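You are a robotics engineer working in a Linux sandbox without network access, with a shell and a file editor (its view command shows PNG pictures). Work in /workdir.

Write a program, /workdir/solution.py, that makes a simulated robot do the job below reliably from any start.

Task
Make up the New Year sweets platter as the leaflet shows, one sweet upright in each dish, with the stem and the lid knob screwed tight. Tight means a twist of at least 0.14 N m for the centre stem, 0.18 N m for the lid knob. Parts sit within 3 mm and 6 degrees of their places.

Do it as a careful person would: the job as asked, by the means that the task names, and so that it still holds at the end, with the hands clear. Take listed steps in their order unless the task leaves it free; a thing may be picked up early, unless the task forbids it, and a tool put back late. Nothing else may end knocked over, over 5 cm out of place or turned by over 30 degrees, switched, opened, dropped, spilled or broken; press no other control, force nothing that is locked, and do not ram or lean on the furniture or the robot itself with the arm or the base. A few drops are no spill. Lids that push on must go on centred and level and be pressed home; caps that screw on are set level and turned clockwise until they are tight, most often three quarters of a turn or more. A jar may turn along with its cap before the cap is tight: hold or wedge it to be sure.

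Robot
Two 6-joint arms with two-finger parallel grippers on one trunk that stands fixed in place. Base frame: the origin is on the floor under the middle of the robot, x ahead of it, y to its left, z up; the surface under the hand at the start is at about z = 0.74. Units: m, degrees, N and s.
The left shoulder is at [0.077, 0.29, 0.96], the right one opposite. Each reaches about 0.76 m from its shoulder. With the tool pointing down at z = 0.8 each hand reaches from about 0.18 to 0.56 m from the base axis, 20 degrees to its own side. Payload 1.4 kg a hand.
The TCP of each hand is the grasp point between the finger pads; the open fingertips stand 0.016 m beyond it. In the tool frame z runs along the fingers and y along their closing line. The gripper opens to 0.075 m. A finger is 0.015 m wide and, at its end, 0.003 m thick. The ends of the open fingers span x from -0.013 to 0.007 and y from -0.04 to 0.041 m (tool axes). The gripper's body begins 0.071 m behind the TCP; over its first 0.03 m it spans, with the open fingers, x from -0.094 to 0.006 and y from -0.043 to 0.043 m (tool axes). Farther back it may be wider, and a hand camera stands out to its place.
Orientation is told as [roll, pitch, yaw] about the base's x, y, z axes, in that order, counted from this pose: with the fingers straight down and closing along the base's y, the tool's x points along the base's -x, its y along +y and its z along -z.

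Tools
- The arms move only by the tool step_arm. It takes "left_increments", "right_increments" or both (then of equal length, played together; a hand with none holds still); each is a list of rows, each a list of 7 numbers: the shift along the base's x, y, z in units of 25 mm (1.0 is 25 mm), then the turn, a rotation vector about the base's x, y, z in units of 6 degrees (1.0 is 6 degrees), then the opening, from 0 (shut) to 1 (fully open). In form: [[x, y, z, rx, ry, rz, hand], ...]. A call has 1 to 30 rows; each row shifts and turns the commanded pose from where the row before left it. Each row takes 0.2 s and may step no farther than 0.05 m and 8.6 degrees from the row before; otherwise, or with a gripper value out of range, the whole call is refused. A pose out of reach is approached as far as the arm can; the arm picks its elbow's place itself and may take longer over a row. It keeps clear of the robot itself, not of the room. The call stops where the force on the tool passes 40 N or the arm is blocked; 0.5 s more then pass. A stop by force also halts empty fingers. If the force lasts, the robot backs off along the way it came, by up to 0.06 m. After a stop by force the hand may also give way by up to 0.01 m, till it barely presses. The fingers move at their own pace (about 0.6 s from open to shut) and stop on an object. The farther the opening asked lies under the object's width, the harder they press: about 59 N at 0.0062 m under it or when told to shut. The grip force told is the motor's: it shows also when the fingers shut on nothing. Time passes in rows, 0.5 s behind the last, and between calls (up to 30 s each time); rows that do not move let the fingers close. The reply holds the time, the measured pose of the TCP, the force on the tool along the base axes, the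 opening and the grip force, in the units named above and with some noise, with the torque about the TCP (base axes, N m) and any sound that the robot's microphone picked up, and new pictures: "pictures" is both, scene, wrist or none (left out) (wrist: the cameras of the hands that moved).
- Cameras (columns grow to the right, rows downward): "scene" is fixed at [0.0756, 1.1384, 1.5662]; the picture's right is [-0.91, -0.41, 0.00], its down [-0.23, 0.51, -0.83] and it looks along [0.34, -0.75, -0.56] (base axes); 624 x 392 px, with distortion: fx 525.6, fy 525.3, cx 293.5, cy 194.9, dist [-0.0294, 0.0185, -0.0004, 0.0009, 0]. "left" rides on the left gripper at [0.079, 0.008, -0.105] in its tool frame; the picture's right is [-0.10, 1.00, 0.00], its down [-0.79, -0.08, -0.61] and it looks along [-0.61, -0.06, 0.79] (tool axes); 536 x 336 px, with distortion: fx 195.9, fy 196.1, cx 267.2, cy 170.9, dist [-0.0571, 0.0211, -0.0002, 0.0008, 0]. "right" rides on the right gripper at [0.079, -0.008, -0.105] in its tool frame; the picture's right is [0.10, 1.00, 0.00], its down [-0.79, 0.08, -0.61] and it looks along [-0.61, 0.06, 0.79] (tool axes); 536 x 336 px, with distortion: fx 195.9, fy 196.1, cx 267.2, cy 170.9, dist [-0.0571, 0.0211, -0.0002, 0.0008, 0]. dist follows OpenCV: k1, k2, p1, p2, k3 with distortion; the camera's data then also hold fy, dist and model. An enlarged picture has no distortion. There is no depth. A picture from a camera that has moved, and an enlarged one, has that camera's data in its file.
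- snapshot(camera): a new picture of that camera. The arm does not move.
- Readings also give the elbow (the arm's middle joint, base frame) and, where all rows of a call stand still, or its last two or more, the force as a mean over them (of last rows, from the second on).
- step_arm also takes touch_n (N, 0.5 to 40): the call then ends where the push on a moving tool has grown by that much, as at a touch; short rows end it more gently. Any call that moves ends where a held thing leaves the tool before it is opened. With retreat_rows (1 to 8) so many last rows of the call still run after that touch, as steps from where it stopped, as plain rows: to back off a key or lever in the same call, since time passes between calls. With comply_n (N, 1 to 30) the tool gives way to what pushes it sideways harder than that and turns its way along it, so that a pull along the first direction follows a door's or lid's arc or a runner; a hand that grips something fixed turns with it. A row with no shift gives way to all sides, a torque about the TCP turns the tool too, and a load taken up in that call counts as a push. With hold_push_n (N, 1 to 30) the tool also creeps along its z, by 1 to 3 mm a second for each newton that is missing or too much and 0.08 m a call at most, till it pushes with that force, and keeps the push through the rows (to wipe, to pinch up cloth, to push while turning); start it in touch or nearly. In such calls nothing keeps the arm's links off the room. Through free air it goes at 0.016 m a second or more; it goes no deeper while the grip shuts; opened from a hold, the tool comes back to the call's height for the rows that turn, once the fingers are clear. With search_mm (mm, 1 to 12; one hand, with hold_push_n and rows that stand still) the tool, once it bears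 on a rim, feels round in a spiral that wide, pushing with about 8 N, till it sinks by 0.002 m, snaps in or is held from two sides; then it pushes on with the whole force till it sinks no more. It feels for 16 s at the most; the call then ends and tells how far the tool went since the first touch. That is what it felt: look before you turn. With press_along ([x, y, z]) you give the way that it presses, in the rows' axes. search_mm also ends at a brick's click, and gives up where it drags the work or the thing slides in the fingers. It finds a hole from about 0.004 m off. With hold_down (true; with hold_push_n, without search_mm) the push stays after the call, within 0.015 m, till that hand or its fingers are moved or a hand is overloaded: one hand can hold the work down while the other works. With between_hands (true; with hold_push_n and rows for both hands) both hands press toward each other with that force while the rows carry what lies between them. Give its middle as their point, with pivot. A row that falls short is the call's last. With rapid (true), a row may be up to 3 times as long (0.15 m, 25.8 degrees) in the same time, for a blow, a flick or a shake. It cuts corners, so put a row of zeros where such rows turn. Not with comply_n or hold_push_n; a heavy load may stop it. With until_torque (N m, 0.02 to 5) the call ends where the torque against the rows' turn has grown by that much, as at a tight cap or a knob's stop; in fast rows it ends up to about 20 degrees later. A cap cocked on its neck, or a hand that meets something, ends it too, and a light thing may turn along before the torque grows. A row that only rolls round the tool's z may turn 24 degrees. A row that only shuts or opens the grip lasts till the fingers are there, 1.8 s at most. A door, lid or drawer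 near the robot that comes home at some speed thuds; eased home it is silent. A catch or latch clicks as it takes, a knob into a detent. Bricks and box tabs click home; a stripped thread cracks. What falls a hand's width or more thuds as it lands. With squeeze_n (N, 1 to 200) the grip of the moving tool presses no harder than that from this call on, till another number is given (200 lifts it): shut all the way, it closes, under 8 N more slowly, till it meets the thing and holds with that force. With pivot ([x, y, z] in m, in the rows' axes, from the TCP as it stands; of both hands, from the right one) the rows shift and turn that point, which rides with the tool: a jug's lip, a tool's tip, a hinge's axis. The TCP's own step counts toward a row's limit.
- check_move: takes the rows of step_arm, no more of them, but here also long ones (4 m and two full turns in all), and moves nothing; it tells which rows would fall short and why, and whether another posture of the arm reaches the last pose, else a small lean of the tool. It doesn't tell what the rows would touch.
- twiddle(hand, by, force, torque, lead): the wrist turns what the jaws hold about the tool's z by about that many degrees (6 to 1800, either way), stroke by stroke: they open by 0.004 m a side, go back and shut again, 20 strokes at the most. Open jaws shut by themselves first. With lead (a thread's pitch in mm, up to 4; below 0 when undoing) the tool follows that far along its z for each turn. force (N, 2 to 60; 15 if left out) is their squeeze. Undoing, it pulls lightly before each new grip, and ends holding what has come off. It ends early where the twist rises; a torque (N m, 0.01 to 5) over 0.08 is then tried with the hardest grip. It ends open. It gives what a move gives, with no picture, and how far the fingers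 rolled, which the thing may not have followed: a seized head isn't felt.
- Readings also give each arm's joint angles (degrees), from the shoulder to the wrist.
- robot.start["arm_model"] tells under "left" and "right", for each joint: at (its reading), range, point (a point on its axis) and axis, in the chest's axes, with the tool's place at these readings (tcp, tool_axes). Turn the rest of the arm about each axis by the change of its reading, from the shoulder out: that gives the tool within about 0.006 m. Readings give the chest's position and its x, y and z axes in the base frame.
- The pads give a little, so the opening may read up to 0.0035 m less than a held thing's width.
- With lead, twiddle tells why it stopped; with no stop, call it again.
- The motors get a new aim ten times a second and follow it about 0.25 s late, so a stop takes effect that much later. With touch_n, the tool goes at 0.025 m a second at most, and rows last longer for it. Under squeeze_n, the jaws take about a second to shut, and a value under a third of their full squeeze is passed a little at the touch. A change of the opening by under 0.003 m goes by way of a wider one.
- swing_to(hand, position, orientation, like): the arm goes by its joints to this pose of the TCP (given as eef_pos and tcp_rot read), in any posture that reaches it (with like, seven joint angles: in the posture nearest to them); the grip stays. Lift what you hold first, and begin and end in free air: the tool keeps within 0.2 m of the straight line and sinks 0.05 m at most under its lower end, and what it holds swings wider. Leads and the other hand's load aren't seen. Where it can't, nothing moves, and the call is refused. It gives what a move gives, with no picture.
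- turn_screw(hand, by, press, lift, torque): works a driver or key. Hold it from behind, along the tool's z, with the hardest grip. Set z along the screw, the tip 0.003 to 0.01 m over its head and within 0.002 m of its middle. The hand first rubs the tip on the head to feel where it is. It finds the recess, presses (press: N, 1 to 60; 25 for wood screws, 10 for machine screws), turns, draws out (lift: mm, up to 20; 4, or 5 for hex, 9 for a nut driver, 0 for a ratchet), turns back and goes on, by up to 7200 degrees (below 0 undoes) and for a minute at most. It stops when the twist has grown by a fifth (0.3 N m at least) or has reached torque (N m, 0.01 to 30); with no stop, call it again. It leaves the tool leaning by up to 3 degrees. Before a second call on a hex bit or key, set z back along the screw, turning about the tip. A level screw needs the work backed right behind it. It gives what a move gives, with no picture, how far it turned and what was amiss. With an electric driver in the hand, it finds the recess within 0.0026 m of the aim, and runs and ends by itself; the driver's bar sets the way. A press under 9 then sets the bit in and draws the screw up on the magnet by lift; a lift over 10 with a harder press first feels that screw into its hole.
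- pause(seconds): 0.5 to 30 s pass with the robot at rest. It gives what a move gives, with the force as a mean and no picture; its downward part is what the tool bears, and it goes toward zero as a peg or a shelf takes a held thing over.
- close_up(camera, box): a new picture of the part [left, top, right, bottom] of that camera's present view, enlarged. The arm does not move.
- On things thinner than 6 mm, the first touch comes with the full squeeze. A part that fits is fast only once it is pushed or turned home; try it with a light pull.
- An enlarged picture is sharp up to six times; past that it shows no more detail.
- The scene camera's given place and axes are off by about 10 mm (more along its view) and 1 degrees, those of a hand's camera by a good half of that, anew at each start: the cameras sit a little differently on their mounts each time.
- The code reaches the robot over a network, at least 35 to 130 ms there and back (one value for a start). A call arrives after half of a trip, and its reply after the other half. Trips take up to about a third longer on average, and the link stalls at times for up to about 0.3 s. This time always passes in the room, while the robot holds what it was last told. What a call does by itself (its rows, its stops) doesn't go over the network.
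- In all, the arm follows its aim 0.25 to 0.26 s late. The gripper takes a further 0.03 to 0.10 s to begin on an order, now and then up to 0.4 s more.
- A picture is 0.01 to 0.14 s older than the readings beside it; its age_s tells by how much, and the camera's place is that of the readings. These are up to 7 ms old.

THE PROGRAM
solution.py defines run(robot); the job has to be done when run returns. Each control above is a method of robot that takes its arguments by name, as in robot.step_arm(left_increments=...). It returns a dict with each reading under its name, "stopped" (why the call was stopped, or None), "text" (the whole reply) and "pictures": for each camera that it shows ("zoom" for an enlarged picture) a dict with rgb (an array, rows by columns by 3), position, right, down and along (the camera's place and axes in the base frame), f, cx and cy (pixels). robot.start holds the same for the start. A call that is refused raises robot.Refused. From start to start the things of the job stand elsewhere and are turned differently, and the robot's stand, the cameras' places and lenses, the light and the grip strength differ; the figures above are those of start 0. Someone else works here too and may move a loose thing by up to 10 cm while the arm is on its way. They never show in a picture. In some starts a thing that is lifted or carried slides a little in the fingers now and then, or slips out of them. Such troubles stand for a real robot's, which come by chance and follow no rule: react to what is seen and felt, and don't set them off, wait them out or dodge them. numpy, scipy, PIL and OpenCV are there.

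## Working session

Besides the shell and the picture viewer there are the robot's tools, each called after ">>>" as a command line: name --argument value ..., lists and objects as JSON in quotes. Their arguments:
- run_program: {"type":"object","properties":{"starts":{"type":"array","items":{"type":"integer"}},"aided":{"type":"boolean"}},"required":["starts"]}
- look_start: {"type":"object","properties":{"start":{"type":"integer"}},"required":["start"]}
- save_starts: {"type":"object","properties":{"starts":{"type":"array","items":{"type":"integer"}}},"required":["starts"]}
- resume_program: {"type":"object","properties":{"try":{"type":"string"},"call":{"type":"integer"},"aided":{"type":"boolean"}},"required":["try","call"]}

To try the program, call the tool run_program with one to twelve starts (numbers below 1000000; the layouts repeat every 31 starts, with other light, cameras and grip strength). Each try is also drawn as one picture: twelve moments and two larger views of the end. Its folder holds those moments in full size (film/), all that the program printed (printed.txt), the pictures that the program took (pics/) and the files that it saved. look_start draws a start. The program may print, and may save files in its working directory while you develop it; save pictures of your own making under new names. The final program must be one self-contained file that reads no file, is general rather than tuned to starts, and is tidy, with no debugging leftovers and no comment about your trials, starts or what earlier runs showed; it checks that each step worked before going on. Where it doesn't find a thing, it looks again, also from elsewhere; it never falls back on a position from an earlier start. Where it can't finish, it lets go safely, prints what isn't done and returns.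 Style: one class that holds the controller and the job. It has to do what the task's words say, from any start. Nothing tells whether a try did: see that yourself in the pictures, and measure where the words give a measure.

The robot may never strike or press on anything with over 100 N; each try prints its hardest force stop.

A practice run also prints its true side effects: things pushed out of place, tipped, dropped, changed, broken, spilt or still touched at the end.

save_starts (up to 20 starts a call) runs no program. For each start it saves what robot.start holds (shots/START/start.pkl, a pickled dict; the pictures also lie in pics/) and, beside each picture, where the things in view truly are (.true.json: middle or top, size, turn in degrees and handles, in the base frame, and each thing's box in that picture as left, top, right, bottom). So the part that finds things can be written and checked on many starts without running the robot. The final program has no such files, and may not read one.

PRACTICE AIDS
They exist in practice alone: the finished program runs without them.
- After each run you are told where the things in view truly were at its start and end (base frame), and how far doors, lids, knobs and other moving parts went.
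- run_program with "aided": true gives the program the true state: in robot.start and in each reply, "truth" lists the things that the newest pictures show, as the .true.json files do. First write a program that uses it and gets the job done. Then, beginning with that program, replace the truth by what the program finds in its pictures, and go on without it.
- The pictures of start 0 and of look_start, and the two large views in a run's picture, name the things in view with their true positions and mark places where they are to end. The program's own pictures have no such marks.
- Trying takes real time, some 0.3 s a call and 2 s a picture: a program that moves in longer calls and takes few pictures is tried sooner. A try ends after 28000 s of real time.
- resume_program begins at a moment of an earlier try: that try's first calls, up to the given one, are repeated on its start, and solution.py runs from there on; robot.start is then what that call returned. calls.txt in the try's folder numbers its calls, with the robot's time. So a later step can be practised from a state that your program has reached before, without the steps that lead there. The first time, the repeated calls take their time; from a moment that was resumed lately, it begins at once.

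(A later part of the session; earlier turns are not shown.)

```bash
cd /workdir && sed -n 1,470p src/e_job.py
```

```text
# ---------------------------------------------------------------- the job

ORDER = ("stem", "cream", "green", "jelly", "ingot", "lid", "knob")
TWISTS = dict(stem=0.40, knob=0.44)  # as read, which includes some 0.15 N m of the wrist's friction
HOVER, STROKE = 0.05, 50 * DEG
# Where to try in turn for a seat that is missed, in units of the thing's leeway.
ASIDES = [np.zeros(3)] * 2 + [out * rz((turn + step) * DEG)[:, 0] for out, turn in ((1.5, 0), (2.6, 30), (3, 0))
                              for step in (0, 180, 120, 300, 60, 240)]
PLATTER_HANDY = np.array([0.41, 0.03])
TCP, PAD = np.zeros(3), np.array([0, 0, 0.012])
# For the left hand: x, y, height over the table, yaw, tilt. The right hand mirrors them.
PARKING = (0.25, 0.335, 0.22, 10, 10)
LOOKOUTS = [(0.30, 0.14, 0.23, -10, 10), (0.42, 0.08, 0.16, -75, 10), (0.44, 0.12, 0.16, 20, 25),
            (0.45, 0.22, 0.18, -30, 40), (0.48, 0.33, 0.20, 15, 35), (0.34, 0.34, 0.20, 55, 15),
            (0.46, 0.30, 0.15, -70, 0), (0.30, 0.30, 0.16, -15, -5)]
LEAST_MATCH = dict(platter=0.4, cream=0.5, green=0.5, jelly=0.5, ingot=0.35, stem=0.35, lid=0.35, knob=0.35)


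class Job:
    """Raises RuntimeError for a mishap that another try may mend, LookupError where none can."""

    def __init__(self, robot):
        self.robot, self.arms, self.seats = robot, {}, seats()
        for side in SIDES:
            T, picture = read_pose(robot.start, side), robot.start["pictures"][side]
            self.arms[side] = SimpleNamespace(
                side=side, aim=T, q=read_joints(robot.start, side), play=np.zeros(6),
                opening=0.075, width=0.075, twist=0.0, thing=None, held=None, taken=None, misjudged=None, move=None, parked=False,
                errors=ERROR_MEANS.copy(), expected=ERROR_MEANS.copy(), doubt=np.diag(ERROR_SPREADS ** 2),
                mount=inverse(T) @ camera_pose(picture), lens=lens_of(picture))
        self.things = [SimpleNamespace(number=number, kind=kind, T=None, lost=True, seated=None, done=False,
                                       tight=False, tried=[], misfits=0)
                       for number, kind in enumerate(k for k in KINDS for _ in range(KINDS[k].count))]
        self.platter, self.table, self.room = self.things[0], None, np.full(MAP_SIZE, TABLE, np.float32)
        self.note(robot.start)

    # ------------------------------------------------------------ moving an arm

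    def note(self, reply):
        for side, arm in self.arms.items():
            q = read_joints(reply, side)
            arm.play = np.clip(arm.play - (q - arm.q), -PLAY, PLAY)
            arm.q, arm.width, arm.twist = q, reply[side + "_grip_width"], reply[side + "_ft_torque"][2]

    def bent(self, arm, q):
        """What the gears make of these joint readings, coming from the present ones."""
        return q + np.clip(arm.play - (q - arm.q), -PLAY, PLAY) + GIVE * gravity_torques(arm.side, q)

    def tool(self, arm, q=None):
        return true_tool(arm.side, self.bent(arm, arm.q if q is None else q), arm.errors)

    def order_for(self, arm, q):
        """The pose to command so that the arm, with its sag and its load, is drawn toward these joint angles."""
        load = KINDS[arm.thing.kind].weight if arm.thing else 0
        return on_grid(forward(arm.side, q - SAG + pushing(arm.side, q, load * UP)))

    def ease(self, arm):
        """Commands the pose that the arm has, so that the commanded pose is known again."""
        arm.aim = self.order_for(arm, arm.q)
        try:
            self.note(self.robot.swing_to(hand=arm.side, position=arm.aim[:3, 3].tolist(),
                                          orientation=angles_of(arm.aim).tolist(),
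                                          like=np.insert(arm.q / DEG, 2, 0).tolist()))
        except self.robot.Refused:
            arm.aim = forward(arm.side, arm.q)

    def send(self, arm, aims, may_stop=False, **options):
        """Gives the arm these joint aims in turn. Tells why it stopped, if it may and did."""
        rows = []
        for q in aims:
            start, step = arm.aim, step_between(arm.aim, self.order_for(arm, q))
            parts = int(max(np.linalg.norm(step[:3]) / 0.049, np.linalg.norm(step[3:]) / (8.5 * DEG))) + 1
            for k in range(parts):
                before, arm.aim = arm.aim, on_grid(moved(start, step * (k + 1) / parts))
                row = step_between(before, arm.aim) / np.repeat([0.025, 6 * DEG], 3)
                rows.append([*row.tolist(), float(arm.opening / 0.075)])
        fell_short = False
        for k in range(0, len(rows), 30):
            reply = self.robot.step_arm(**{arm.side + "_increments": rows[k:k + 30]}, **options)
            self.note(reply)
            fell_short |= "out of reach" in reply["text"]
            if reply["stopped"]:
                self.ease(arm)
                if may_stop:
                    return reply["stopped"]
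                raise RuntimeError(reply["stopped"])
        if fell_short:
            self.ease(arm)

    def leading(self, arm, path):
        """Aims that lead the joints along a path by as much as their friction holds them back."""
        return [q + friction_lag(arm.side, q) * np.clip((q - before) * len(path) / (0.1 * DEG), -1, 1)
                for before, q in zip([arm.q, *path], path)]

    def follow(self, arm, path):
        """Takes the joints along a path."""
        path = np.vstack([np.linspace(a, b, int(np.abs(b - a)[:5].max() / (6 * DEG)) + 2)[1:]
                          for a, b in zip([arm.q, *path], path)])
        aims, steps, play = self.leading(arm, path), np.diff([arm.q, *path], axis=0), arm.play
        self.send(arm, aims + aims[-1:] * 2)
        for step in steps:
            play = np.clip(play - step, -PLAY, PLAY)
        arm.play = np.where(np.abs(steps).sum(0) > 2 * DEG, play, arm.play)

    def shift(self, arm, q):
        """Takes the joints to angles near their present ones."""
        self.follow(arm, np.linspace(arm.q, q, int(np.abs(q - arm.q).max() / (2 * DEG)) + 4)[1:])

    def glide(self, arm, T, pace):
        start = self.tool(arm)
        step = step_between(start, T)
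        count = int(max(np.linalg.norm(step[:3]) / pace, np.linalg.norm(step[3:]) / (6 * DEG))) + 1
        self.follow(arm, [readings_for(arm.side, moved(start, step * (k + 1) / count), arm.errors)
                          for k in range(count)])

    def travel(self, arm, T):
        """Goes to T, with the other arm out of the way."""
        for other in self.arms.values():
            if other is not arm and not other.parked:
                self.park(other)
        self.ease(arm)
        self.cross(arm, T)
        arm.parked = False

    def cross(self, arm, T):
        """Goes to T over the things on the table, and round the leaflet."""
        points = hand_points(max(arm.opening, arm.width))
        if arm.thing:
            points = np.vstack([points, apply(arm.held, body_points(arm.thing.kind))])
        ground, berth = height_map(self.resting(), 0.02), cv2.dilate(self.room, np.ones((23, 23)))
        ways = [arched(sweep(arm.side, self.tool(arm), T, reach), points, ground) for reach in (1, 0.54, 0.48, 0.42, 0.36)]
        way = min(ways, key=lambda way: sum(max(0, -clearance(berth, apply(P, points))) for P in way))
        self.follow(arm, [readings_for(arm.side, P, arm.errors) for P in way + [T]])

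    def posture(self, arm, x, y, height, yaw, tilt):
        s = SIDES[arm.side]
        return pose([x, s * y, TABLE + height], tool_axes(s * yaw * DEG, tilt * DEG))

    def park(self, arm):
        self.cross(arm, self.posture(arm, *PARKING))
        arm.parked = True

    def grip(self, arm, opening, squeeze=None):
        self.send(arm, [arm.q])
        arm.opening, options = opening, {"squeeze_n": squeeze} if squeeze else {}
        row = [0.0] * 6 + [float(opening / 0.075)]
        self.note(self.robot.step_arm(**{arm.side + "_increments": [row, row]}, **options))

    # ------------------------------------------------------------ fine moves
    # A joint comes to rest a little off its aim, and sticks when it is to turn by a small angle. So a
    # fine move turns few joints while the rest stand still, and starts from what the readings tell.

    def rates(self, arm, q, point):
        return jacobian(arm.side, q + arm.errors[:6], point - arm.errors[12:15])

    def solved(self, arm, q, point, goal, joints):
        """q with these joints turned so that a point of the tool comes as near to goal as they can bring it."""
        q = q.copy()
        for _ in range(6):
            here = apply(self.tool(arm, q), point)
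            q[joints] += np.linalg.lstsq(self.rates(arm, q, here)[:3, joints], goal - here, rcond=None)[0]
        return np.clip(q, JOINT_LOW + 1.5 * DEG, JOINT_HIGH - 1.5 * DEG)

    def over(self, arm, T, point, height):
        """The joint readings from which a plunge by this height ends in the tool pose T."""
        return self.solved(arm, readings_for(arm.side, T, arm.errors), point, apply(raised(T, height), point),
                           [0, *PLUNGERS])

    def trim(self, arm, point, goal, within, joint, others=PLUNGERS):
        """Turns one joint until the others, turned later, can bring a point of the tool within this of goal."""
        extra = 0.0
        for _ in range(5):
            q, before = self.solved(arm, arm.q, point, goal, [joint, *others]), arm.q
            change = (q - before) * np.eye(6)[joint]
            if np.linalg.norm(apply(self.tool(arm, q), point) - apply(self.tool(arm, q - change), point)) < within:
                return
            self.shift(arm, before + change + extra * np.sign(change))
            extra = extra + 0.15 * DEG if (arm.q - before)[joint] / change[joint] < 0.3 else 0.0

    def align(self, arm, T, point, height):
        """Gets ready for a plunge by this height that ends in the tool pose T. Tells whether the arm had to swing."""
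        q, before = self.over(arm, T, point, height), arm.q
        if (np.abs(q - arm.q) > np.array([0.5, 1.5, 0.7, 2.5, 1.0, 0.5]) * DEG).any():
            self.shift(arm, q)
        self.trim(arm, point, apply(T, point), 0.0025, 0)
        self.trim(arm, point, apply(T, point), 0.001, 4)
        return abs(arm.q[0] - before[0]) > 0.15 * DEG

    def plunge(self, arm, point, goal):
        """Takes a point of the tool straight down or up to goal, or onto what lies between, by the
        shoulder and the wrist's pitch alone. Tells where the point got to."""
        start, path = apply(self.tool(arm), point), [arm.q]
        for share in np.linspace(0, 1, int(abs(goal[2] - start[2]) / 0.0035) + 3)[1:]:
            place = start + (goal - start) * np.minimum(1, share * np.array([2.5, 2.5, 1]))
            path.append(self.solved(arm, path[-1], point, place, PLUNGERS))
        aims = self.leading(arm, path[1:])
        self.send(arm, aims + aims[-1:])
        return apply(self.tool(arm), point)

    def lift(self, arm, height):
        self.plunge(arm, TCP, raised(self.tool(arm), height)[:3, 3])

    def descend(self, arm, T):
        """Plunges the open fingers to the pose T, and sets them true if they end well off it."""
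        goal = apply(T, PAD)
        if self.plunge(arm, PAD, goal)[2] < goal[2] + 0.007:
            for joint, others in ((3, [1, 4]), (4, [1]), (1, [])):
                self.trim(arm, PAD, goal, 0.002, joint, others)
        if np.linalg.norm(apply(self.tool(arm), PAD) - goal) > 0.005:
            raise RuntimeError("the fingers don't get down to their place")

    def land(self, arm, point, goal, depth):
        """Sets a point of the held thing true just over goal. Then the shoulder alone nods, so that the point
        passes through goal and goes deeper by depth, if nothing is in the way. Tells how far it sank below goal.
        The wrist's roll, where it points the right way, sets a round thing more finely than its pitch does."""
        kind = KINDS[arm.thing.kind]
        self.plunge(arm, point, goal + 0.0045 * UP)
        self.trim(arm, point, goal, 0.4 * kind.leeway, 5 if kind.folds == 24 and abs(arm.q[5]) > 35 * DEG else 3, [1, 4])
        self.trim(arm, point, goal, 0.4 * kind.leeway, 4, [1])
        q = self.solved(arm, arm.q, point, goal, [1])
        self.follow(arm, np.linspace(arm.q, q - SHOULDER * depth / self.rates(arm, q, goal)[2, 1], 8)[1:])
        return goal[2] - apply(self.tool(arm), point)[2]

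    def wrist_path(self, arm, poses):
        """Joint angles that turn the tool through these poses while the shoulder and the elbow stand still."""
        q, path, joints = arm.q.copy(), [], [0, 3, 4, 5]
        weight = 1 / np.array([0.0003, 0.0003, 0.003, 1.5 * DEG, 1.5 * DEG, DEG])
        for T in poses:
            for _ in range(3):
                now = self.tool(arm, q)
                J = self.rates(arm, q, now[:3, 3])[:, joints]
                q[joints] += np.linalg.lstsq(J * weight[:, None], step_between(now, T) * weight, rcond=None)[0]
            path.append(q.copy())
        return path

    # ------------------------------------------------------------ seeing

    def resting(self, *but):
        held = [arm.thing for arm in self.arms.values()]
        return [t for t in self.things if not t.lost and not any(t is other for other in (*held, *but))]

    def ground(self, margin, *but):
        return np.maximum(self.room, height_map(self.resting(*but), margin))

    def set_camera(self, view):
        view.tool = true_tool(view.arm.side, view.bent, view.arm.errors)
        view.T = view.tool @ moved(view.arm.mount, view.arm.errors[6:12])

    def view_of(self, arm, picture):
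        view = SimpleNamespace(
            arm=arm, image=cv2.GaussianBlur(np.float32(picture["rgb"]), (0, 0), 0.6),
            bent=self.bent(arm, joints_at(arm.side, camera_pose(picture) @ inverse(arm.mount))), **lens_of(picture))
        self.set_camera(view)
        view.free = beside_hand(view, view.tool, arm.width)
        return view

    def look(self, arm, around=None):
        """A picture from the arm's camera: the whole of it, or enlarged round these points."""
        if around is None:
            return self.view_of(arm, self.robot.snapshot(camera=arm.side)["pictures"][arm.side])
        whole = SimpleNamespace(T=self.tool(arm) @ moved(arm.mount, arm.errors[6:12]), **arm.lens)
        pixels = project(whole, around)
        box = np.r_[np.clip(pixels.min(0) - 12, 0, whole.size - 60), np.clip(pixels.max(0) + 12, 60, whole.size)]
        return self.view_of(arm, self.robot.close_up(camera=arm.side, box=box.astype(int).tolist())["pictures"]["zoom"])

    def parts(self, thing):
        dishes = [(t.kind, t.seated) for t in self.things if t.kind in DISHES and t.done]
        return alone(thing.kind) + (dishes if thing is self.platter else [])

    def cover(self, view, but):
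        """For each pixel, the height of the top of the other things that lie there."""
        bodies = [apply(t.T, body_points(t.kind)) for t in self.resting(but) if t.kind not in ("platter", "lid")]
        if view.arm.thing and view.arm.thing is not but and view.arm.thing.kind != "lid":
            bodies.append(apply(view.tool @ view.arm.held, body_points(view.arm.thing.kind)))
        cover = np.zeros(view.image.shape[:2], np.float32)
        for points in sorted(bodies, key=lambda p: p[:, 2].max()):
            if ((points - view.T[:3, 3]) @ view.T[:3, 2]).min() > 0.03:
                paint(view, cover, points, float(points[:, 2].max()), 1)
        return cover

    def measure(self, view, thing, T, spread, reach, turns=(0,)):
        """The fit of a thing within about reach of T, or None if the picture doesn't show it there."""
        parts = self.parts(thing)
        if sample(view.free, project(view, apply(T, body_points(thing.kind)))[None]).mean() < 0.25:
            return None
        cover = self.cover(view, thing)
        best = fit(view, parts, T, spread, 0.003, cover)
        if best.match < 0.92:
            best = max(best, fit_nearby(view, parts, T, turns, reach, spread, cover) or best, key=lambda f: f.match)
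        if thing.kind in SMALL and share_of(view, "red", apply(best.T, ring(0.007, 0.018))) > 0.6:
            return None
        return best if best.match > LEAST_MATCH[thing.kind] and best.shown > 0.25 else None

    def sightings(self, view, reach, farthest):
        """Sightings of the things that stand on the table itself."""
        self.set_camera(view)
        found = []
        for thing in self.resting():
            if thing.T[2, 3] == TABLE and np.linalg.norm(thing.T[:3, 3] - view.T[:3, 3]) < farthest:
                lean = 0.001 if thing.kind in SMALL else 0.02
                turns = [a + b for a in ((0, 120, 240) if thing.kind in DISHES else (0,))
                         for b in ((-10, 0, 10) if KINDS[thing.kind].folds < 24 else (0,))]
                fitted = self.measure(view, thing, thing.T, [0.006] * 3 + [lean, lean, yaw_spread(thing.kind)],
                                      reach, np.array(turns) * DEG)
                found += [sighting(view, thing, fitted)] if fitted else []
        return found

    def adjust(self, sightings, keep):
        """Solves for the arms' errors and the places of the things on the table that suit these sightings best."""
        slots = {side: np.arange(17) + 17 * k for k, side in enumerate(self.arms)}
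        things = {s.thing.number: s.thing for s in sightings}
        slots.update({number: np.arange(3) + 34 + 3 * k for k, number in enumerate(things)})
        for tolerance in (1e4, 300, 30, 12, 12):
            H, b = np.eye(34 + 3 * len(things)) * 10, np.zeros(34 + 3 * len(things))
            for side, arm in self.arms.items():
                H[np.ix_(slots[side], slots[side])] = np.linalg.inv(arm.doubt)
                b[slots[side]] = np.linalg.solve(arm.doubt, arm.expected - arm.errors)
            for s in sightings:
                self.set_camera(s.view)
                arm, seen, axes = s.view.arm, s.view.T @ s.T, np.kron(np.eye(2), s.view.T[:3, :3])
                miss, weight = step_between(seen, s.thing.T), axes @ s.weight @ axes.T
                weight /= 1 + miss @ weight @ miss / tolerance
                J = np.hstack([sensitivity(arm.side, s.view.bent, arm.errors, arm.mount, s.thing.T[:3, 3]), -np.eye(6)[:, [0, 1, 5]]])
                at = np.r_[slots[arm.side], slots[s.thing.number]]
                H[np.ix_(at, at)] += J.T @ weight @ J
                b[at] += J.T @ weight @ miss
            step = np.linalg.solve(H, b)
            for side, arm in self.arms.items():
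                arm.errors = arm.errors + step[slots[side]]
            for number, thing in things.items():
                x, y, yaw = step[slots[number]]
                thing.T = standing(thing.T[:2, 3] + [x, y], heading(thing.T) + yaw * (KINDS[thing.kind].folds < 24))
        for side, arm in self.arms.items() if keep else ():
            arm.expected, arm.doubt = arm.errors, np.linalg.inv(H)[np.ix_(slots[side], slots[side])]
        for thing in self.things:
            thing.T = thing.T if thing.seated is None else self.platter.T @ thing.seated

    def refresh(self, view, reach=0.012):
        """Updates what this picture shows of the things on the table and of the arm's errors. Tells what was seen."""
        view.arm.doubt = view.arm.doubt + np.diag(ERROR_DRIFTS ** 2)
        found = self.sightings(view, reach, 0.36)
        self.adjust(found, keep=True)
        self.set_camera(view)
        return {s.thing.number for s in found}

    def check_fingers(self, arm):
        """Finds the camera's seat on the hand from the outline of the open fingers."""
        view = self.look(arm, apply(self.tool(arm), np.vstack(finger_lumps(0.075, 2))))
        view.free = np.pad(np.ones(np.subtract(view.free.shape, 4), np.float32), 2)
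        fingers = alone("fingers")
        guesses = [pose(view.tool[:3, 3] + d * view.T[:3, 2], view.tool[:3, :3]) for d in (-0.012, 0, 0.012)]
        fitted = max((fit(view, fingers, T, [0.008] * 3 + [0.012] * 3, 0.007) for T in guesses), key=lambda f: f.match)
        if fitted.match > 0.5:
            J = sensitivity(arm.side, view.bent, arm.errors, arm.mount, fitted.T[:3, 3]) * (np.arange(17) // 6 == 1)
            noise = np.linalg.inv(fitted.information + np.eye(6)) + np.diag(np.square([0.0005] * 3 + [0.01] * 3))
            gain = arm.doubt @ J.T @ np.linalg.inv(J @ arm.doubt @ J.T + noise)
            arm.expected = arm.errors = arm.errors + gain @ step_between(fitted.T, view.tool)
            arm.doubt = arm.doubt - gain @ J @ arm.doubt

    def platter_in(self, view, near, reach):
        """The platter's fit, from a guess that may be well off, also in height."""
        parts = self.parts(self.platter)
        guesses = [moved(near, np.array([0, 0, z, 0, 0, a * DEG])) for z in (-0.02, 0, 0.02) for a in (-15, 0, 15)]
        T, _ = search(view, parts, guesses, reach, 0.003)
        for slack in (0.008, 0.003):
            fitted = fit(view, parts, T, [0.02] * 3 + [0.08, 0.08, 0.2], slack)
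            T = fitted.T
        return fitted if fitted.match > 0.5 and fitted.shown > 0.35 else None

    def survey(self):
        """Looks the table over with both hands, which also tells their errors."""
        views = []
        for arm in self.arms.values():
            self.ease(arm)
        for arm in self.arms.values():
            for k, lookout in enumerate(LOOKOUTS):
                self.travel(arm, self.posture(arm, *lookout))
                if k in (0, 5):
                    self.check_fingers(arm)
                views.append(self.look(arm))
        self.make_out(views)
        self.find_lost()
        feet = np.vstack([apply(t.T, body_points(t.kind)) for t in self.things])
        self.table = cv2.convexHull(np.float32(feet[:, :2]))
        return True

    def make_out(self, views):
        """Finds the platter in the views, then by its help the rest, and from all of it the arms' errors."""
        found = []
        for view in views:
            self.set_camera(view)
            fits = [self.platter_in(view, pose(place), 0.05) for place in patches(view, "platter")[:1]]
            found += [(view, f) for f in fits if f and abs(heading(f.T)) < 30 * DEG]
        if not found:
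            raise LookupError("no platter in sight")
        self.platter.T, self.platter.lost = standing(np.median([f.T[:2, 3] for _, f in found], axis=0)), False
        self.adjust([sighting(view, self.platter, f) for view, f in found], keep=False)
        self.room = leaflet_room(self.leaflet_in(views))
        seen = [(kind, f) for view in views for kind in ORDER for f in candidates(view, kind, self.room)]
        votes = [sum(g.match ** 8 for other, g in seen if other == kind and apart(f.T, g.T) < 0.015
                     and abs(wrapped(heading(f.T) - heading(g.T), 2 * np.pi / KINDS[kind].folds)) < 20 * DEG)
                 + 0.1 * f.match for kind, f in seen]
        for k in np.argsort(votes)[::-1]:
            kind, f = seen[k]
            missing = [t for t in self.things if t.kind == kind and t.lost]
            if missing and votes[k] > 0.25 and all(apart(f.T, t.T) > 0.02 + 0.5 * (KINDS[kind].radius + KINDS[t.kind].radius)
                                                   for t in self.resting()):
                missing[0].T, missing[0].lost = standing(f.T[:2, 3], heading(f.T)), False
        for reach, keep in ((0.012, False), (0.004, True)):
            self.adjust([s for view in views for s in self.sightings(view, reach, 0.5)], keep)
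        self.room = leaflet_room(self.leaflet_in(views))

    def leaflet_in(self, views):
        """The place of the leaflet's foot, which lies behind the platter."""
        guess, information, pull = standing(self.platter.T[:2, 3] + [0.155, 0]), np.eye(2) / 0.01 ** 2, np.zeros(2)
        for view in views:
            self.set_camera(view)
            f = fit(view, alone("leaflet"), guess, [0.01, 0.01] + [1e-4] * 4, 0.015, self.cover(view, None))
            if f.match > 0.4:
                information, pull = information + f.information[:2, :2], pull + f.information[:2, :2] @ (f.T - guess)[:2, 3]
        return standing(guess[:2, 3] + np.linalg.solve(information, pull))

    def lookouts_round(self, near):
        """Arms and poses from which to look at a place from several sides, the near ones first."""
        arm = min(self.arms.values(), key=lambda arm: apart(near, pose(arm_base(arm.side))) + 0.08 * arm.parked)
        swing, far = bearing(arm.side, near), apart(near, pose(arm_base(arm.side)))
        tilt, ground = np.clip(150 * (far - 0.33), 0, 40) * DEG, self.ground(0.02)
        for (height, back), roll in product(((0.12, 0.01), (0.18, 0.08)), (0, 65, -65)):
            out = np.clip(far - back - height * np.tan(tilt), 0.2, 0.56)
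            place = arm_base(arm.side)[:2] + out * rz(swing)[:2, 0]
            T = pose([*place, TABLE + height], tool_axes(swing, tilt) @ rz(roll * DEG))
            if self.strain(arm, T, hand_points(0.075), ground, 0) < np.inf:
                yield arm, T

    def look_from(self, arm, T):
        arm.opening = arm.opening if arm.thing else 0.075
        self.travel(arm, T)
        view = self.look(arm)
        self.refresh(view)
        return view

    def find(self, thing):
        """Looks for a thing that is lost: first round its last place, then all over the table."""
        tried, everywhere = [], [(arm, self.posture(arm, *lookout)) for arm in self.arms.values() for lookout in LOOKOUTS]
        for arm, T in ([] if thing.T is None else [*self.lookouts_round(thing.T)]) + everywhere:
            view = self.look_from(arm, T)
            if thing is self.platter:
                self.regain_platter(view)
            for place in self.leads(view, thing) if thing.lost and thing is not self.platter else ():
                if thing.lost and sum(np.linalg.norm(place - other) < 0.03 for other in tried) < 2:
                    tried.append(place)
                    self.examine(thing, place)
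            if not thing.lost:
                return
        raise LookupError(f"a {KINDS[thing.kind].name} is not to be found")

    def find_lost(self):
        for thing in self.things:
            if thing.lost:
                self.find(thing)

    def regain_platter(self, view):
        fitted = self.platter_in(view, self.platter.T, 0.12)
        self.platter.lost = not fitted
        if fitted:
            self.platter.T = standing(fitted.T[:2, 3], heading(fitted.T))

    def leads(self, view, thing):
        """The places where a picture shows what may be this thing's middle, the likeliest first."""
        kind = thing.kind
```

```bash
cd /workdir && sed -n 471,946p src/e_job.py
```

```text
        found = [(f.match, apply(f.T, middle_of(kind))) for f in candidates(view, kind, self.room)]
        for place, lean in product(places_of(view, kind, self.room) if kind in SMALL else (), LEANS.get(kind, ())):
            guesses = [lying(kind, place + 0.018 * UP, yaw * DEG, lean * DEG) for yaw in range(0, 360, 20)]
            f = fit(view, alone(kind), search(view, alone(kind), guesses, 0.012)[0], [0.005] * 3 + [0.2] * 3)
            found += [(f.match, apply(f.T, middle_of(kind)))] if f.shown > 0.4 else []
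        peers = [t for t in self.resting(self.platter) if (t.kind in SMALL) == (kind in SMALL)]
        return [place for match, place in sorted(found, key=lambda item: -item[0])
                if match > 0.55 and all(np.linalg.norm(apply(t.T, middle_of(t.kind)) - place) > 0.028 for t in peers)]

    def examine(self, thing, place):
        """Looks at a place from several sides, to learn whether the thing is there, and how it stands or lies."""
        views = []
        for arm, T in [*self.lookouts_round(pose(place))][:3]:
            self.look_from(arm, T)
            views.append(self.look(arm, place + (KINDS[thing.kind].radius + 0.03) * np.vstack([np.eye(3), -np.eye(3)])))
        for view in views:
            self.set_camera(view)
        if views:
            T, match = attitude(views, [self.cover(view, thing) for view in views], thing.kind, place)
            if match > LEAST_MATCH[thing.kind] + 0.15:
                thing.T, thing.lost = settled(thing.kind, T), False

    def lose(self, thing, why):
        thing.lost = True
        raise RuntimeError(f"the {KINDS[thing.kind].name} {why}")

    # ------------------------------------------------------------ planning

    def strain(self, arm, T, hand, ground, rise=HOVER):
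        """How awkward it is to come down to this tool pose; inf if it is out of reach or the hand won't fit."""
        room, elbow = np.inf, np.inf
        if apart(T, pose(arm_base(arm.side))) > 0.8:
            return np.inf
        for P in (T, raised(T, rise)):
            q = rough_readings(arm.side, P, arm.errors)
            room, elbow = min(room, joint_room(q)), min(elbow, q[2])
            if room < 5 * DEG:
                return np.inf
        if clearance(ground, apply(T, hand)) < 0.001 or apply(T, hand)[:, 0].min() < TRUNK_FRONT:
            return np.inf
        return max(0, 55 - elbow / DEG) / 25 + max(0, 15 - room / DEG) / 10

    def stances(self, kind, T, ground, leaving, among=None):
        """For each arm and grasp that can take a thing at T (or leave it there): the strain, and T turned to suit."""
        folds, found = 1 if kind == "platter" else KINDS[kind].folds, {}
        turned = np.array([T @ pose(R=rz(2 * np.pi * k / folds)) for k in range(folds)])
        rise = 0.085 if kind == "lid" and leaving else HOVER
        if among is None:
            fallen = kind in SMALL and lean_of(T) > 12 * DEG
            among = [(side, k) for side in self.arms for k, grasp in enumerate(GRASPS[kind]) if grasp.tumbling == fallen]
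        for side, number in among:
            grasp, ways = GRASPS[kind][number], []
            tools = turned @ grasp.tool
            for k in np.flatnonzero((np.abs(tools[:, 2, 1]) < 0.55) & (tools[:, 2, 2] < -0.55)):
                roll = abs(wrapped(heading(tools[k, :3, :3] @ DOWN) - bearing(side, T)))
                ways.append((self.strain(self.arms[side], tools[k], grasp.hands[leaving], ground, rise) + 2 * abs(tools[k, 2, 1])
                             + (0.5 * abs(roll - 65 * DEG) if leaving and folds == 24 else 0.1 * roll), k))
            strain, k = min(ways, default=(np.inf, 0))
            if strain < np.inf:
                found[side, number] = strain + grasp.drawback / 2, turned[k]
        return found

    def joined(self, thing, takes, leaves, seat=None):
        """The easiest move that takes a thing in one of these ways and leaves it in one of those, if there is any."""
        moves = [SimpleNamespace(strain=takes[key][0] + leaves[key][0] + thing.tried.count(key), key=key,
                                 arm=self.arms[key[0]], grasp=GRASPS[thing.kind][key[1]], thing=thing, seat=seat,
                                 source=takes[key][1], goal=leaves[key][1])
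                 for key in takes if key in leaves]
        return min(moves, key=lambda move: move.strain, default=None)

    def free_spots(self, thing, near, ground):
        """Well-spread places for a thing where the table is known to be and to be bare, the nearest first."""
        radius, spots = KINDS[thing.kind].radius, []
        bare = cv2.distanceTransform(np.uint8(ground < TABLE + 0.001), cv2.DIST_L2, 5) * CELL
        grid = np.mgrid[0.24:0.62:0.015, -0.5:0.55:0.015].reshape(2, -1).T
        for xy in grid[np.argsort(np.linalg.norm(grid - near, axis=1))]:
            if (bare[tuple(cells(xy))] > radius + 0.015 and cv2.pointPolygonTest(self.table, tuple(xy), True) > 0.6 * radius
                    and all(np.linalg.norm(xy - other) > 0.05 for other in spots)):
                spots.append(xy)
        return spots[:14]

    def next_move(self, things):
        """The next move of one of these things: onto a seat or, where no grasp does that, to a spot on the way.
        The hand stays steep at the seat if it can, since its camera judges distances badly at a slant."""
        kind = things[0].kind
        astray = [t for t in things if apart(t.T, self.platter.T) < PLATTER_RADIUS + KINDS[kind].radius / 2][:1]
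        things, ground = astray or things, self.ground(0.002, *astray)
        takes = [self.stances(kind, t.T, self.ground(0.003, t), False)
                 or self.stances(kind, t.T, self.ground(0, t), False, None if astray else ()) for t in things]
        free = [seat for seat in self.seats if seat.kind == kind and not seat.thing]
        ways = [self.stances(kind, self.platter.T @ seat.T, ground, True) for seat in free]
        for tilt in (25 * DEG, 90 * DEG):
            leaves = [{key: way[key] for key in way if GRASPS[kind][key[1]].tilt < tilt} for way in ways]
            direct = [[m for m in (self.joined(t, take, leave, seat) for t, take in zip(things, takes)) if m]
                      for seat, leave in zip(free, leaves)]
            moves = min(filter(None, direct), key=len, default=None) or self.first_legs(things, takes, leaves)
            if moves:
                return min(moves, key=lambda move: move.strain)

    def first_legs(self, things, takes, leaves):
        """Moves to spots on the table from which a second move goes on to a seat, with the strain of both."""
        kind, moves = things[0].kind, []
        turns = {1: range(0, 360, 20), 2: range(0, 180, 30)}.get(KINDS[kind].folds, [0])
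        for thing, take in zip(things, takes):
            ground = self.ground(0.005, thing)
            spots = self.free_spots(thing, self.platter.T[:2, 3] - [0.08, 0], ground) if take and any(leaves) else []
            for spot in (standing(xy, yaw * DEG) for xy, yaw in product(spots, turns)):
                there = self.joined(thing, take, self.stances(kind, spot, ground, True, take))
                onward = [self.joined(thing, self.stances(kind, spot, ground, False, leave), leave)
                          for leave in (leaves if there else ())]
                if any(onward):
                    there.strain += min(move.strain for move in onward if move)
                    moves.append(there)
        return moves

    # ------------------------------------------------------------ handling

    def approach(self, arm, thing, stance):
        """Comes over a tool pose, given in the thing's frame, and looks at the thing from there."""
        before = thing.T
        self.travel(arm, self.tool(arm, self.over(arm, before @ stance, PAD, HOVER)))
        self.look_after(self.look(arm), thing)
        if np.abs(step_between(before, thing.T) / np.repeat([0.012, 12 * DEG], 3)).max() > 1:
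            raise RuntimeError(f"the {KINDS[thing.kind].name} has been moved")

    def pick(self, move):
        arm, thing, grasp = move.arm, move.thing, move.grasp
        arm.opening, arm.move, thing.T = grasp.openings[0], move, move.source
        self.approach(arm, thing, grasp.tool)
        stance = thing.T @ grasp.tool
        self.align(arm, stance, PAD, HOVER)
        self.descend(arm, stance)
        self.grip(arm, 0, grasp.squeeze)
        if not -0.0028 < arm.width - grasp.width < 0.0035:
            raise RuntimeError(f"the fingers missed the {KINDS[thing.kind].name}")
        off = apply(inverse(stance), self.tool(arm)[:3, 3]) * [1, 0, 1]
        arm.thing, arm.held = thing, inverse(stance @ pose(off)) @ thing.T
        arm.taken = arm.held

    def look_after(self, view, thing):
        """Updates a thing's pose from a picture that ought to show it."""
        seen = self.refresh(view)
        if thing.T[2, 3] != TABLE:
            rise, lean = (0.0005, 0.02) if thing.kind in SWEETS else (0.001, 0.04) if thing.kind in SMALL else (0.004, 0.1)
            fitted = self.measure(view, thing, thing.T, [0.004, 0.004, rise, lean, lean, yaw_spread(thing.kind, thing.T)], 0.012)
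            if fitted:
                thing.T, seen = fitted.T, {thing.number}
        if thing.number not in seen:
            self.lose(thing, "is not where it was")

    def check_hold(self, arm):
        """Measures how the thing sits in the fingers, which leave it free only in their own plane."""
        thing, dish = arm.thing, arm.thing.kind in DISHES
        if not -0.0028 < arm.width - arm.move.grasp.width < 0.0035:
            raise RuntimeError(f"the {KINDS[thing.kind].name} has slipped in the fingers")
        view = self.look(arm, apply(self.tool(arm) @ arm.held, 1.15 * body_points(thing.kind)))
        T, leeway = view.tool @ arm.taken, 0.003 if thing.kind in SMALL else 0.005
        spread = [leeway] * 3 + [10 * leeway] * 2 + [yaw_spread(thing.kind) / 3]
        fitted = self.measure(view, thing, view.tool @ arm.held, spread, 0.008)
        if fitted:
            axes = turning_about(view.tool[:3, 3], T[:3, 3]) @ np.kron(np.eye(2), view.tool[:3, :3])
            miss = step_between(T, fitted.T)
            doubt = doubt_of(view, thing.kind, fitted, 0.02 if dish else 0.03 if thing.kind == "ingot" else 0.007)
            for slid in (1, 2, 4):
                give = [0.002 * slid, 0.0006 if dish else 0.0004, 0.002 * slid, 0.03, 0.04 * slid, 0.03]
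                prior = axes @ np.diag(np.square(give)) @ axes.T
                if miss @ np.linalg.solve(prior + doubt, miss) < 10:
                    break
            arm.held = inverse(view.tool) @ moved(T, prior @ np.linalg.solve(prior + doubt, miss))

    def put(self, arm, goal, seat=None):
        """Takes the held thing over its goal, looks at both, and lowers it."""
        thing, kind, place = arm.thing, KINDS[arm.thing.kind], inverse(self.platter.T) @ goal
        height, socket = max((seat.entry if seat else 0) + 0.018, 0.034), kind.socket * UP
        self.travel(arm, self.tool(arm, self.over(arm, goal @ inverse(arm.held), apply(arm.held, socket), height)))
        arm.misjudged = None
        for aside in ASIDES[:None if thing.kind in TWISTS else 8]:
            for _ in range(3):
                if seat:
                    self.look_after(self.look(arm), self.platter)
                    goal = self.platter.T @ place
                self.check_hold(arm)
                if not self.align(arm, goal @ inverse(arm.held), apply(arm.held, socket), height) or not seat:
                    break
            point, home = apply(arm.held, socket), apply(goal, socket)
            if self.lower(arm, point, home, seat, rz(bearing(arm.side, goal)) @ aside * kind.leeway):
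                self.release(arm, goal)
                return
            self.plunge(arm, point, home + height * UP)
        raise RuntimeError(f"the {kind.name} doesn't go in")

    def lower(self, arm, point, home, seat, aside):
        """Takes a point of the held thing home, through its seat's mouth if there is one. Tells whether it went."""
        if not seat or seat.kind in SWEETS:
            end = self.plunge(arm, point, home - 0.002 * UP)
            if seat and np.linalg.norm((end - home)[:2]) > 0.001:
                self.land(arm, point, np.r_[home[:2], end[2]], 0.0012)
            return True
        mouth = home + seat.entry * UP + aside
        if seat.kind in DISHES:
            return self.land(arm, point, mouth, 0.006) > 0.003 and self.land(arm, point, home, 0.0025) > -0.004
        point = point if arm.misjudged is None else point + arm.misjudged
        sank = self.land(arm, point, mouth, 0.008)
        if sank > 0.003:
            return self.plunge(arm, point, home + (seat.rest - 0.004) * UP)[2] < mouth[2] - 0.0045
        if arm.misjudged is None:
            # A touch before its time shows that the thing lies farther along the camera's ray than it seemed.
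            ray, up = point - arm.mount[:3, 3], self.tool(arm)[2, :3]
            arm.misjudged = (0.6 * ray / (ray @ up) + 0.4 * up) * np.clip(sank - 0.0012, -0.005, 0.002)
        return False

    def release(self, arm, T):
        """Leaves the held thing, which is at about T, and lifts the hand off it."""
        thing = arm.thing
        self.grip(arm, arm.move.grasp.openings[1])
        thing.T, arm.thing = T, None
        self.lift(arm, HOVER)

    def carry(self, move):
        arm, thing, seat = move.arm, move.thing, move.seat
        place = inverse(self.platter.T) @ move.goal
        thing.tried.append(move.key)
        self.pick(move)
        self.lift(arm, 0.025)
        self.put(arm, self.platter.T @ place if seat else move.goal, seat)
        if seat:
            self.check_seat(arm, thing, seat, place)

    def check_seat(self, arm, thing, seat, place):
        """Looks whether a thing sits in its place. A seat's walls or stud guide a thing more finely than the
        camera can tell; a sweet has no such guide, and is judged less finely each time that it is set anew."""
        thing.T = raised(self.platter.T @ place, seat.rest)
        self.look_after(self.look(arm), thing)
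        miss = step_between(raised(self.platter.T @ place, seat.rest), thing.T)
        within, turn = (0.0021 + 0.0003 * thing.misfits, 5 + thing.misfits) if thing.kind in SWEETS else (0.0045, 4)
        if np.linalg.norm(miss[:2]) > within or miss[2] > 0.004 or np.linalg.norm(miss[3:]) > turn * DEG:
            thing.misfits += 1
            raise RuntimeError(f"the {KINDS[thing.kind].name} doesn't sit in its place")
        play = np.array([1, 1, 0, 0, 0, 20]) * (0 if seat.rest else KINDS[thing.kind].leeway)
        thing.seated = inverse(self.platter.T) @ moved(self.platter.T @ place, np.clip(miss, -play, play))
        seat.thing, thing.done = thing, True

    def set_upright(self, thing):
        """Tips a fallen thing toward upright, or first lays it where there is room for that."""
        kind, ground = thing.kind, self.ground(0.006, thing)
        spots = self.free_spots(thing, thing.T[:2, 3], ground)

        def moves(take, lean, spots):
            goals = (laid(kind, lying(kind, [*xy, TABLE], yaw * DEG, lean * DEG))
                     for xy, yaw in product(spots, range(0, 360, 30)))
            found = filter(None, (self.joined(thing, take, self.stances(kind, T, ground, True, take)) for T in goals))
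            return sorted(found, key=lambda move: move.strain + 4 * apart(move.source, move.goal))

        take = self.stances(kind, thing.T, self.ground(0.003, thing), False) or self.stances(kind, thing.T, self.ground(0, thing), False)
        for lean in (0, 15, LEANS[kind][0], 105):
            for move in moves(take, lean, spots)[:40]:
                if lean < lean_of(thing.T) / DEG - 40 or lean < 20 or moves(
                        self.stances(kind, move.goal, ground, False), max(15, lean - 100), [move.goal[:2, 3]]):
                    self.carry(move)
                    thing.lost = True
                    return
        if not self.make_way([thing]):
            raise LookupError(f"no grasp sets the fallen {KINDS[kind].name} upright")

    def hook(self, thing):
        """Draws a dish that lies out of reach nearer, with the shut fingers inside it."""
        ground, hand, ways = self.ground(0.002), hand_points(0), []
        for arm, tilt, roll, back, aside in product(self.arms.values(), range(20, 56, 5), (0, 70, -70, 90, -90, 105, -105),
                                                    (0, 0.008, 0.016), (0, 0.012, -0.012)):
            yaw = bearing(arm.side, thing.T)
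            tip = pose(thing.T[:3, 3] + rz(yaw) @ [-back, aside, 0.013], tool_axes(yaw, tilt * DEG) @ rz(roll * DEG))
            strain = self.strain(arm, tip @ pose([0, 0, -0.016]), hand[hand[:, 2] < -0.035], ground)
            ways.append((strain + tilt / 30 + 30 * (back + abs(aside)), arm, tip @ pose([0, 0, -0.016])))
        strain, arm, stance = min(ways, key=lambda way: way[0])
        if strain == np.inf or thing.kind not in DISHES:
            raise LookupError(f"no grasp takes the {KINDS[thing.kind].name} to its place")
        others, here = np.vstack([apply(t.T, body_points(t.kind)) for t in self.resting(thing)]), thing.T[:2, 3]
        pulls = {turn: -0.085 * rz(bearing(arm.side, thing.T) + turn * DEG)[:, 0] for turn in range(-50, 51, 10)}
        pull = pulls[max(pulls, key=lambda turn: min(0.06, distance_to_track(others, here, here + 0.7 * pulls[turn][:2]).min())
                         - abs(turn) / 5000)]
        arm.opening, stance = 0, inverse(thing.T) @ stance
        self.approach(arm, thing, stance)
        self.glide(arm, thing.T @ stance, 0.007)
        self.glide(arm, pose(pull) @ thing.T @ stance, 0.007)
        self.glide(arm, pose(HOVER * UP - 0.2 * pull) @ self.tool(arm), 0.008)
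        thing.T, thing.lost = pose(0.7 * pull) @ thing.T, True

    def draw_platter(self):
        """One step toward having the platter where both hands work well on it. Tells whether it is there."""
        platter, start, ways = self.platter, self.platter.T[:2, 3], []
        bodies = [(t, apply(t.T, body_points(t.kind))) for t in self.resting(platter)]
        for xy in np.mgrid[0.38:0.62:0.01, -0.1:0.2:0.01].reshape(2, -1).T:
            if cv2.pointPolygonTest(self.table, tuple(xy), True) > 0.085:
                blocking = [t for t, points in bodies if distance_to_track(points, start, xy).min()
                            < min(PLATTER_RADIUS + 0.012, distance_to_track(points, start, start).min() - 0.002)]
                if all(t.kind in SMALL for t in blocking):
                    ways.append((np.linalg.norm((xy - PLATTER_HANDY) * [1, 0.6]) + 0.008 * len(blocking), xy, blocking))
        cost, xy, blocking = min(ways, key=lambda way: way[0], default=(np.inf, start, []))
        if np.linalg.norm((start - PLATTER_HANDY) * [1, 0.6]) < cost + 0.025:
            return True
        if blocking:
            track = height_map([SimpleNamespace(kind="lid", T=standing(at)) for at in np.linspace(start, xy, 4)], 0.012)
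            move = next(filter(None, (self.way_aside(thing, track) for thing in blocking)), None)
            if not move:
                return True
            self.carry(move)
        else:
            self.drag(standing(xy, heading(platter.T)))
        return False

    def make_way(self, things):
        """Sets aside a loose thing that alone keeps the hands from one of these. Tells whether there was one."""
        for thing, other in product(things, self.resting(self.platter)):
            if other is not thing and not other.done and apart(thing.T, other.T) < KINDS[other.kind].radius + 0.12:
                before, after = (self.stances(thing.kind, thing.T, self.ground(0.003, thing, gone), False)
                                 for gone in (None, other))
                here = SimpleNamespace(kind="lid", T=standing(thing.T[:2, 3]))
                move = after and not before and self.way_aside(other, height_map([here], 0.002))
                if move:
                    self.carry(move)
                    return True
        return False

    def way_aside(self, thing, barred):
        """The easiest move of a thing to a free spot outside the barred ground, if there is any."""
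        ground = np.maximum(self.ground(0.005, thing), barred)
        take = self.stances(thing.kind, thing.T, self.ground(0.003, thing), False)
        moves = [self.joined(thing, take, self.stances(thing.kind, standing(xy), ground, True, take))
                 for xy in self.free_spots(thing, thing.T[:2, 3], ground)]
        return min(filter(None, moves), key=lambda move: move.strain + 4 * apart(move.source, move.goal), default=None)

    def drag(self, goal):
        """Slides the platter by the part of its rim that goes ahead."""
        platter, ground, ahead = self.platter, self.ground(0.002), unit(goal[:3, 3] - self.platter.T[:3, 3])
        takes = self.stances("platter", platter.T, ground, False)
        leaves = self.stances("platter", goal, self.ground(0.002, platter), True, takes)
        leaves = {key: (strain - 30 * (goal[:3, :3] @ GRASPS["platter"][key[1]].tool[:3, 3]) @ ahead, T)
                  for key, (strain, T) in leaves.items()}
        move = self.joined(platter, takes, leaves)
        if not move:
            raise LookupError("the platter's rim is out of reach")
        self.pick(move)
        self.glide(move.arm, goal @ inverse(move.arm.held), 0.006)
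        self.release(move.arm, goal)
        self.regain_platter(self.look(move.arm))

    # ------------------------------------------------------------ screwing

    def screw_down(self, thing):
        """Turns the stem or the knob clockwise, stroke by stroke, until it is tight."""
        grasp, ground = SCREW_GRASPS[thing.kind], self.ground(0.002, thing)

        def stance(angle):
            return pose(apply(self.platter.T, thing.seated[:3, 3]), rz(bearing(arm.side, self.platter.T) + angle)) @ grasp.tool

        strains = {}
        for arm in self.arms.values():
            strains[arm.side] = max(self.strain(arm, stance(a), grasp.hands[0], ground) for a in (-STROKE, 0, STROKE))
        arm = self.arms[min(strains, key=strains.get)]
        if strains[arm.side] == np.inf:
            raise LookupError(f"the {KINDS[thing.kind].name} is out of reach")
        arm.opening = grasp.openings[0]
        self.travel(arm, self.tool(arm, self.over(arm, stance(0), PAD, HOVER)))
        self.look_after(self.look(arm), self.platter)
        self.align(arm, stance(0), PAD, HOVER)
        self.descend(arm, stance(0))
        back, on = np.linspace(-STROKE, STROKE, 11)[1:], np.linspace(STROKE, -STROKE, 17)[1:]
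        for _ in range(24):
            self.ease(arm)
            now = heading(self.tool(arm) @ inverse(stance(0)))
            self.follow(arm, self.wrist_path(arm, [stance(a) for a in back[back > min(now, 0.9 * STROKE)]]))
            self.trim(arm, TCP, stance(STROKE)[:3, 3], 0.0028, 1, [3, 4])
            self.trim(arm, TCP, stance(STROKE)[:3, 3], 0.0013, 3, [4])
            self.trim(arm, TCP, stance(STROKE)[:3, 3], 0.0013, 4, [3])
            self.clasp(arm, thing, grasp.squeeze)
            aims = self.leading(arm, self.wrist_path(arm, [stance(a) for a in on]))
            stiff = self.send(arm, aims + pushing(arm.side, arm.q, -3 * UP), True, until_torque=0.13)
            if stiff and self.tighten(arm, thing, stance):
                break
            self.grip(arm, grasp.openings[1])
        else:
            raise RuntimeError(f"the {KINDS[thing.kind].name} doesn't get tight")
        self.grip(arm, grasp.openings[0])
        self.lift(arm, HOVER)
        self.look_after(self.look(arm), thing)
        thing.tight = True

    def clasp(self, arm, thing, squeeze):
        self.grip(arm, 0, squeeze)
        if not -0.003 < arm.width - SCREW_GRASPS[thing.kind].width < 0.002:
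            raise RuntimeError(f"the fingers missed the {KINDS[thing.kind].name}")

    def tighten(self, arm, thing, stance):
        """Turns on in steps with a hard grip, pressing so that the platter stays. Tells whether it got tight."""
        self.clasp(arm, thing, 50)
        now, turn = heading(self.tool(arm) @ inverse(stance(0))), 0
        path = self.wrist_path(arm, [stance(now - a * DEG) for a in np.arange(0, 36, 0.5)])
        path += pushing(arm.side, arm.q, -8 * UP)
        while turn < len(path):
            self.send(arm, [path[turn]] * 2)
            if turn and arm.twist > TWISTS[thing.kind]:
                return True
            turn += int(np.clip(16 * (TWISTS[thing.kind] - arm.twist), 0, 5)) + 1
        return False

    # ------------------------------------------------------------ the whole

    def advance(self, kind):
        """One step toward having all things of this kind in their places. Tells whether they are."""
        things = [t for t in self.things if t.kind == kind]
        waiting = [t for t in things if not t.done]
        if waiting:
            move = self.next_move(waiting)
            if move:
                self.carry(move)
            elif not self.make_way(waiting):
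                self.hook(min(waiting, key=lambda t: t.T[0, 3]))
        elif kind in TWISTS and not things[0].tight:
            self.screw_down(things[0])
        else:
            return True

    def recover(self):
        """Gets the hands empty and clear after a mishap. What they still hold goes back where it came from."""
        for arm in self.arms.values():
            thing = arm.thing
            if thing and thing is not self.platter and arm.width > 0.5 * arm.move.grasp.width:
                self.put(arm, arm.move.source)
            elif not arm.parked:
                self.grip(arm, min(0.075, max(arm.opening, arm.width + 0.012)))
                if thing:
                    thing.T, thing.lost, arm.thing = standing((self.tool(arm) @ arm.held)[:2, 3]), True, None
                self.lift(arm, np.clip(TABLE + 0.14 - self.tool(arm)[2, 3], 0, HOVER))

    def persist(self, step, *arguments):
        """Repeats a step until it tells that it is through, mending mishaps on the way."""
        mishaps, shaken = 0, False
        for _ in range(40):
            try:
                if shaken:
                    self.recover()
                shaken = False
                if self.table is not None:
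                    self.find_lost()
                fallen = [t for t in self.resting() if t.kind in SMALL and lean_of(t.T) > 12 * DEG]
                if fallen:
                    self.set_upright(fallen[0])
                elif step(*arguments):
                    return
            except RuntimeError as mishap:
                print(f"Trying again: {mishap}.")
                mishaps, shaken = mishaps + 1, True
                if mishaps > 10:
                    break
        raise LookupError("too many tries failed")

    def work(self):
        try:
            self.persist(self.survey)
            self.persist(self.draw_platter)
            for kind in ORDER:
                self.persist(self.advance, kind)
        except (LookupError, self.robot.Refused) as reason:
            print(f"Giving up: {reason}.")
        try:
            self.recover()
            for arm in self.arms.values():
                self.park(arm)
        except (RuntimeError, self.robot.Refused) as reason:
            print(f"The hands are not parked: {reason}.")
        undone = [KINDS[t.kind].name for t in self.things[1:] if not t.done or (t.kind in TWISTS and not t.tight)]
        print("Not done: " + ", ".join(undone) + "." if undone else "The platter is made up.")


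def run(robot):
    Job(robot).work()
```

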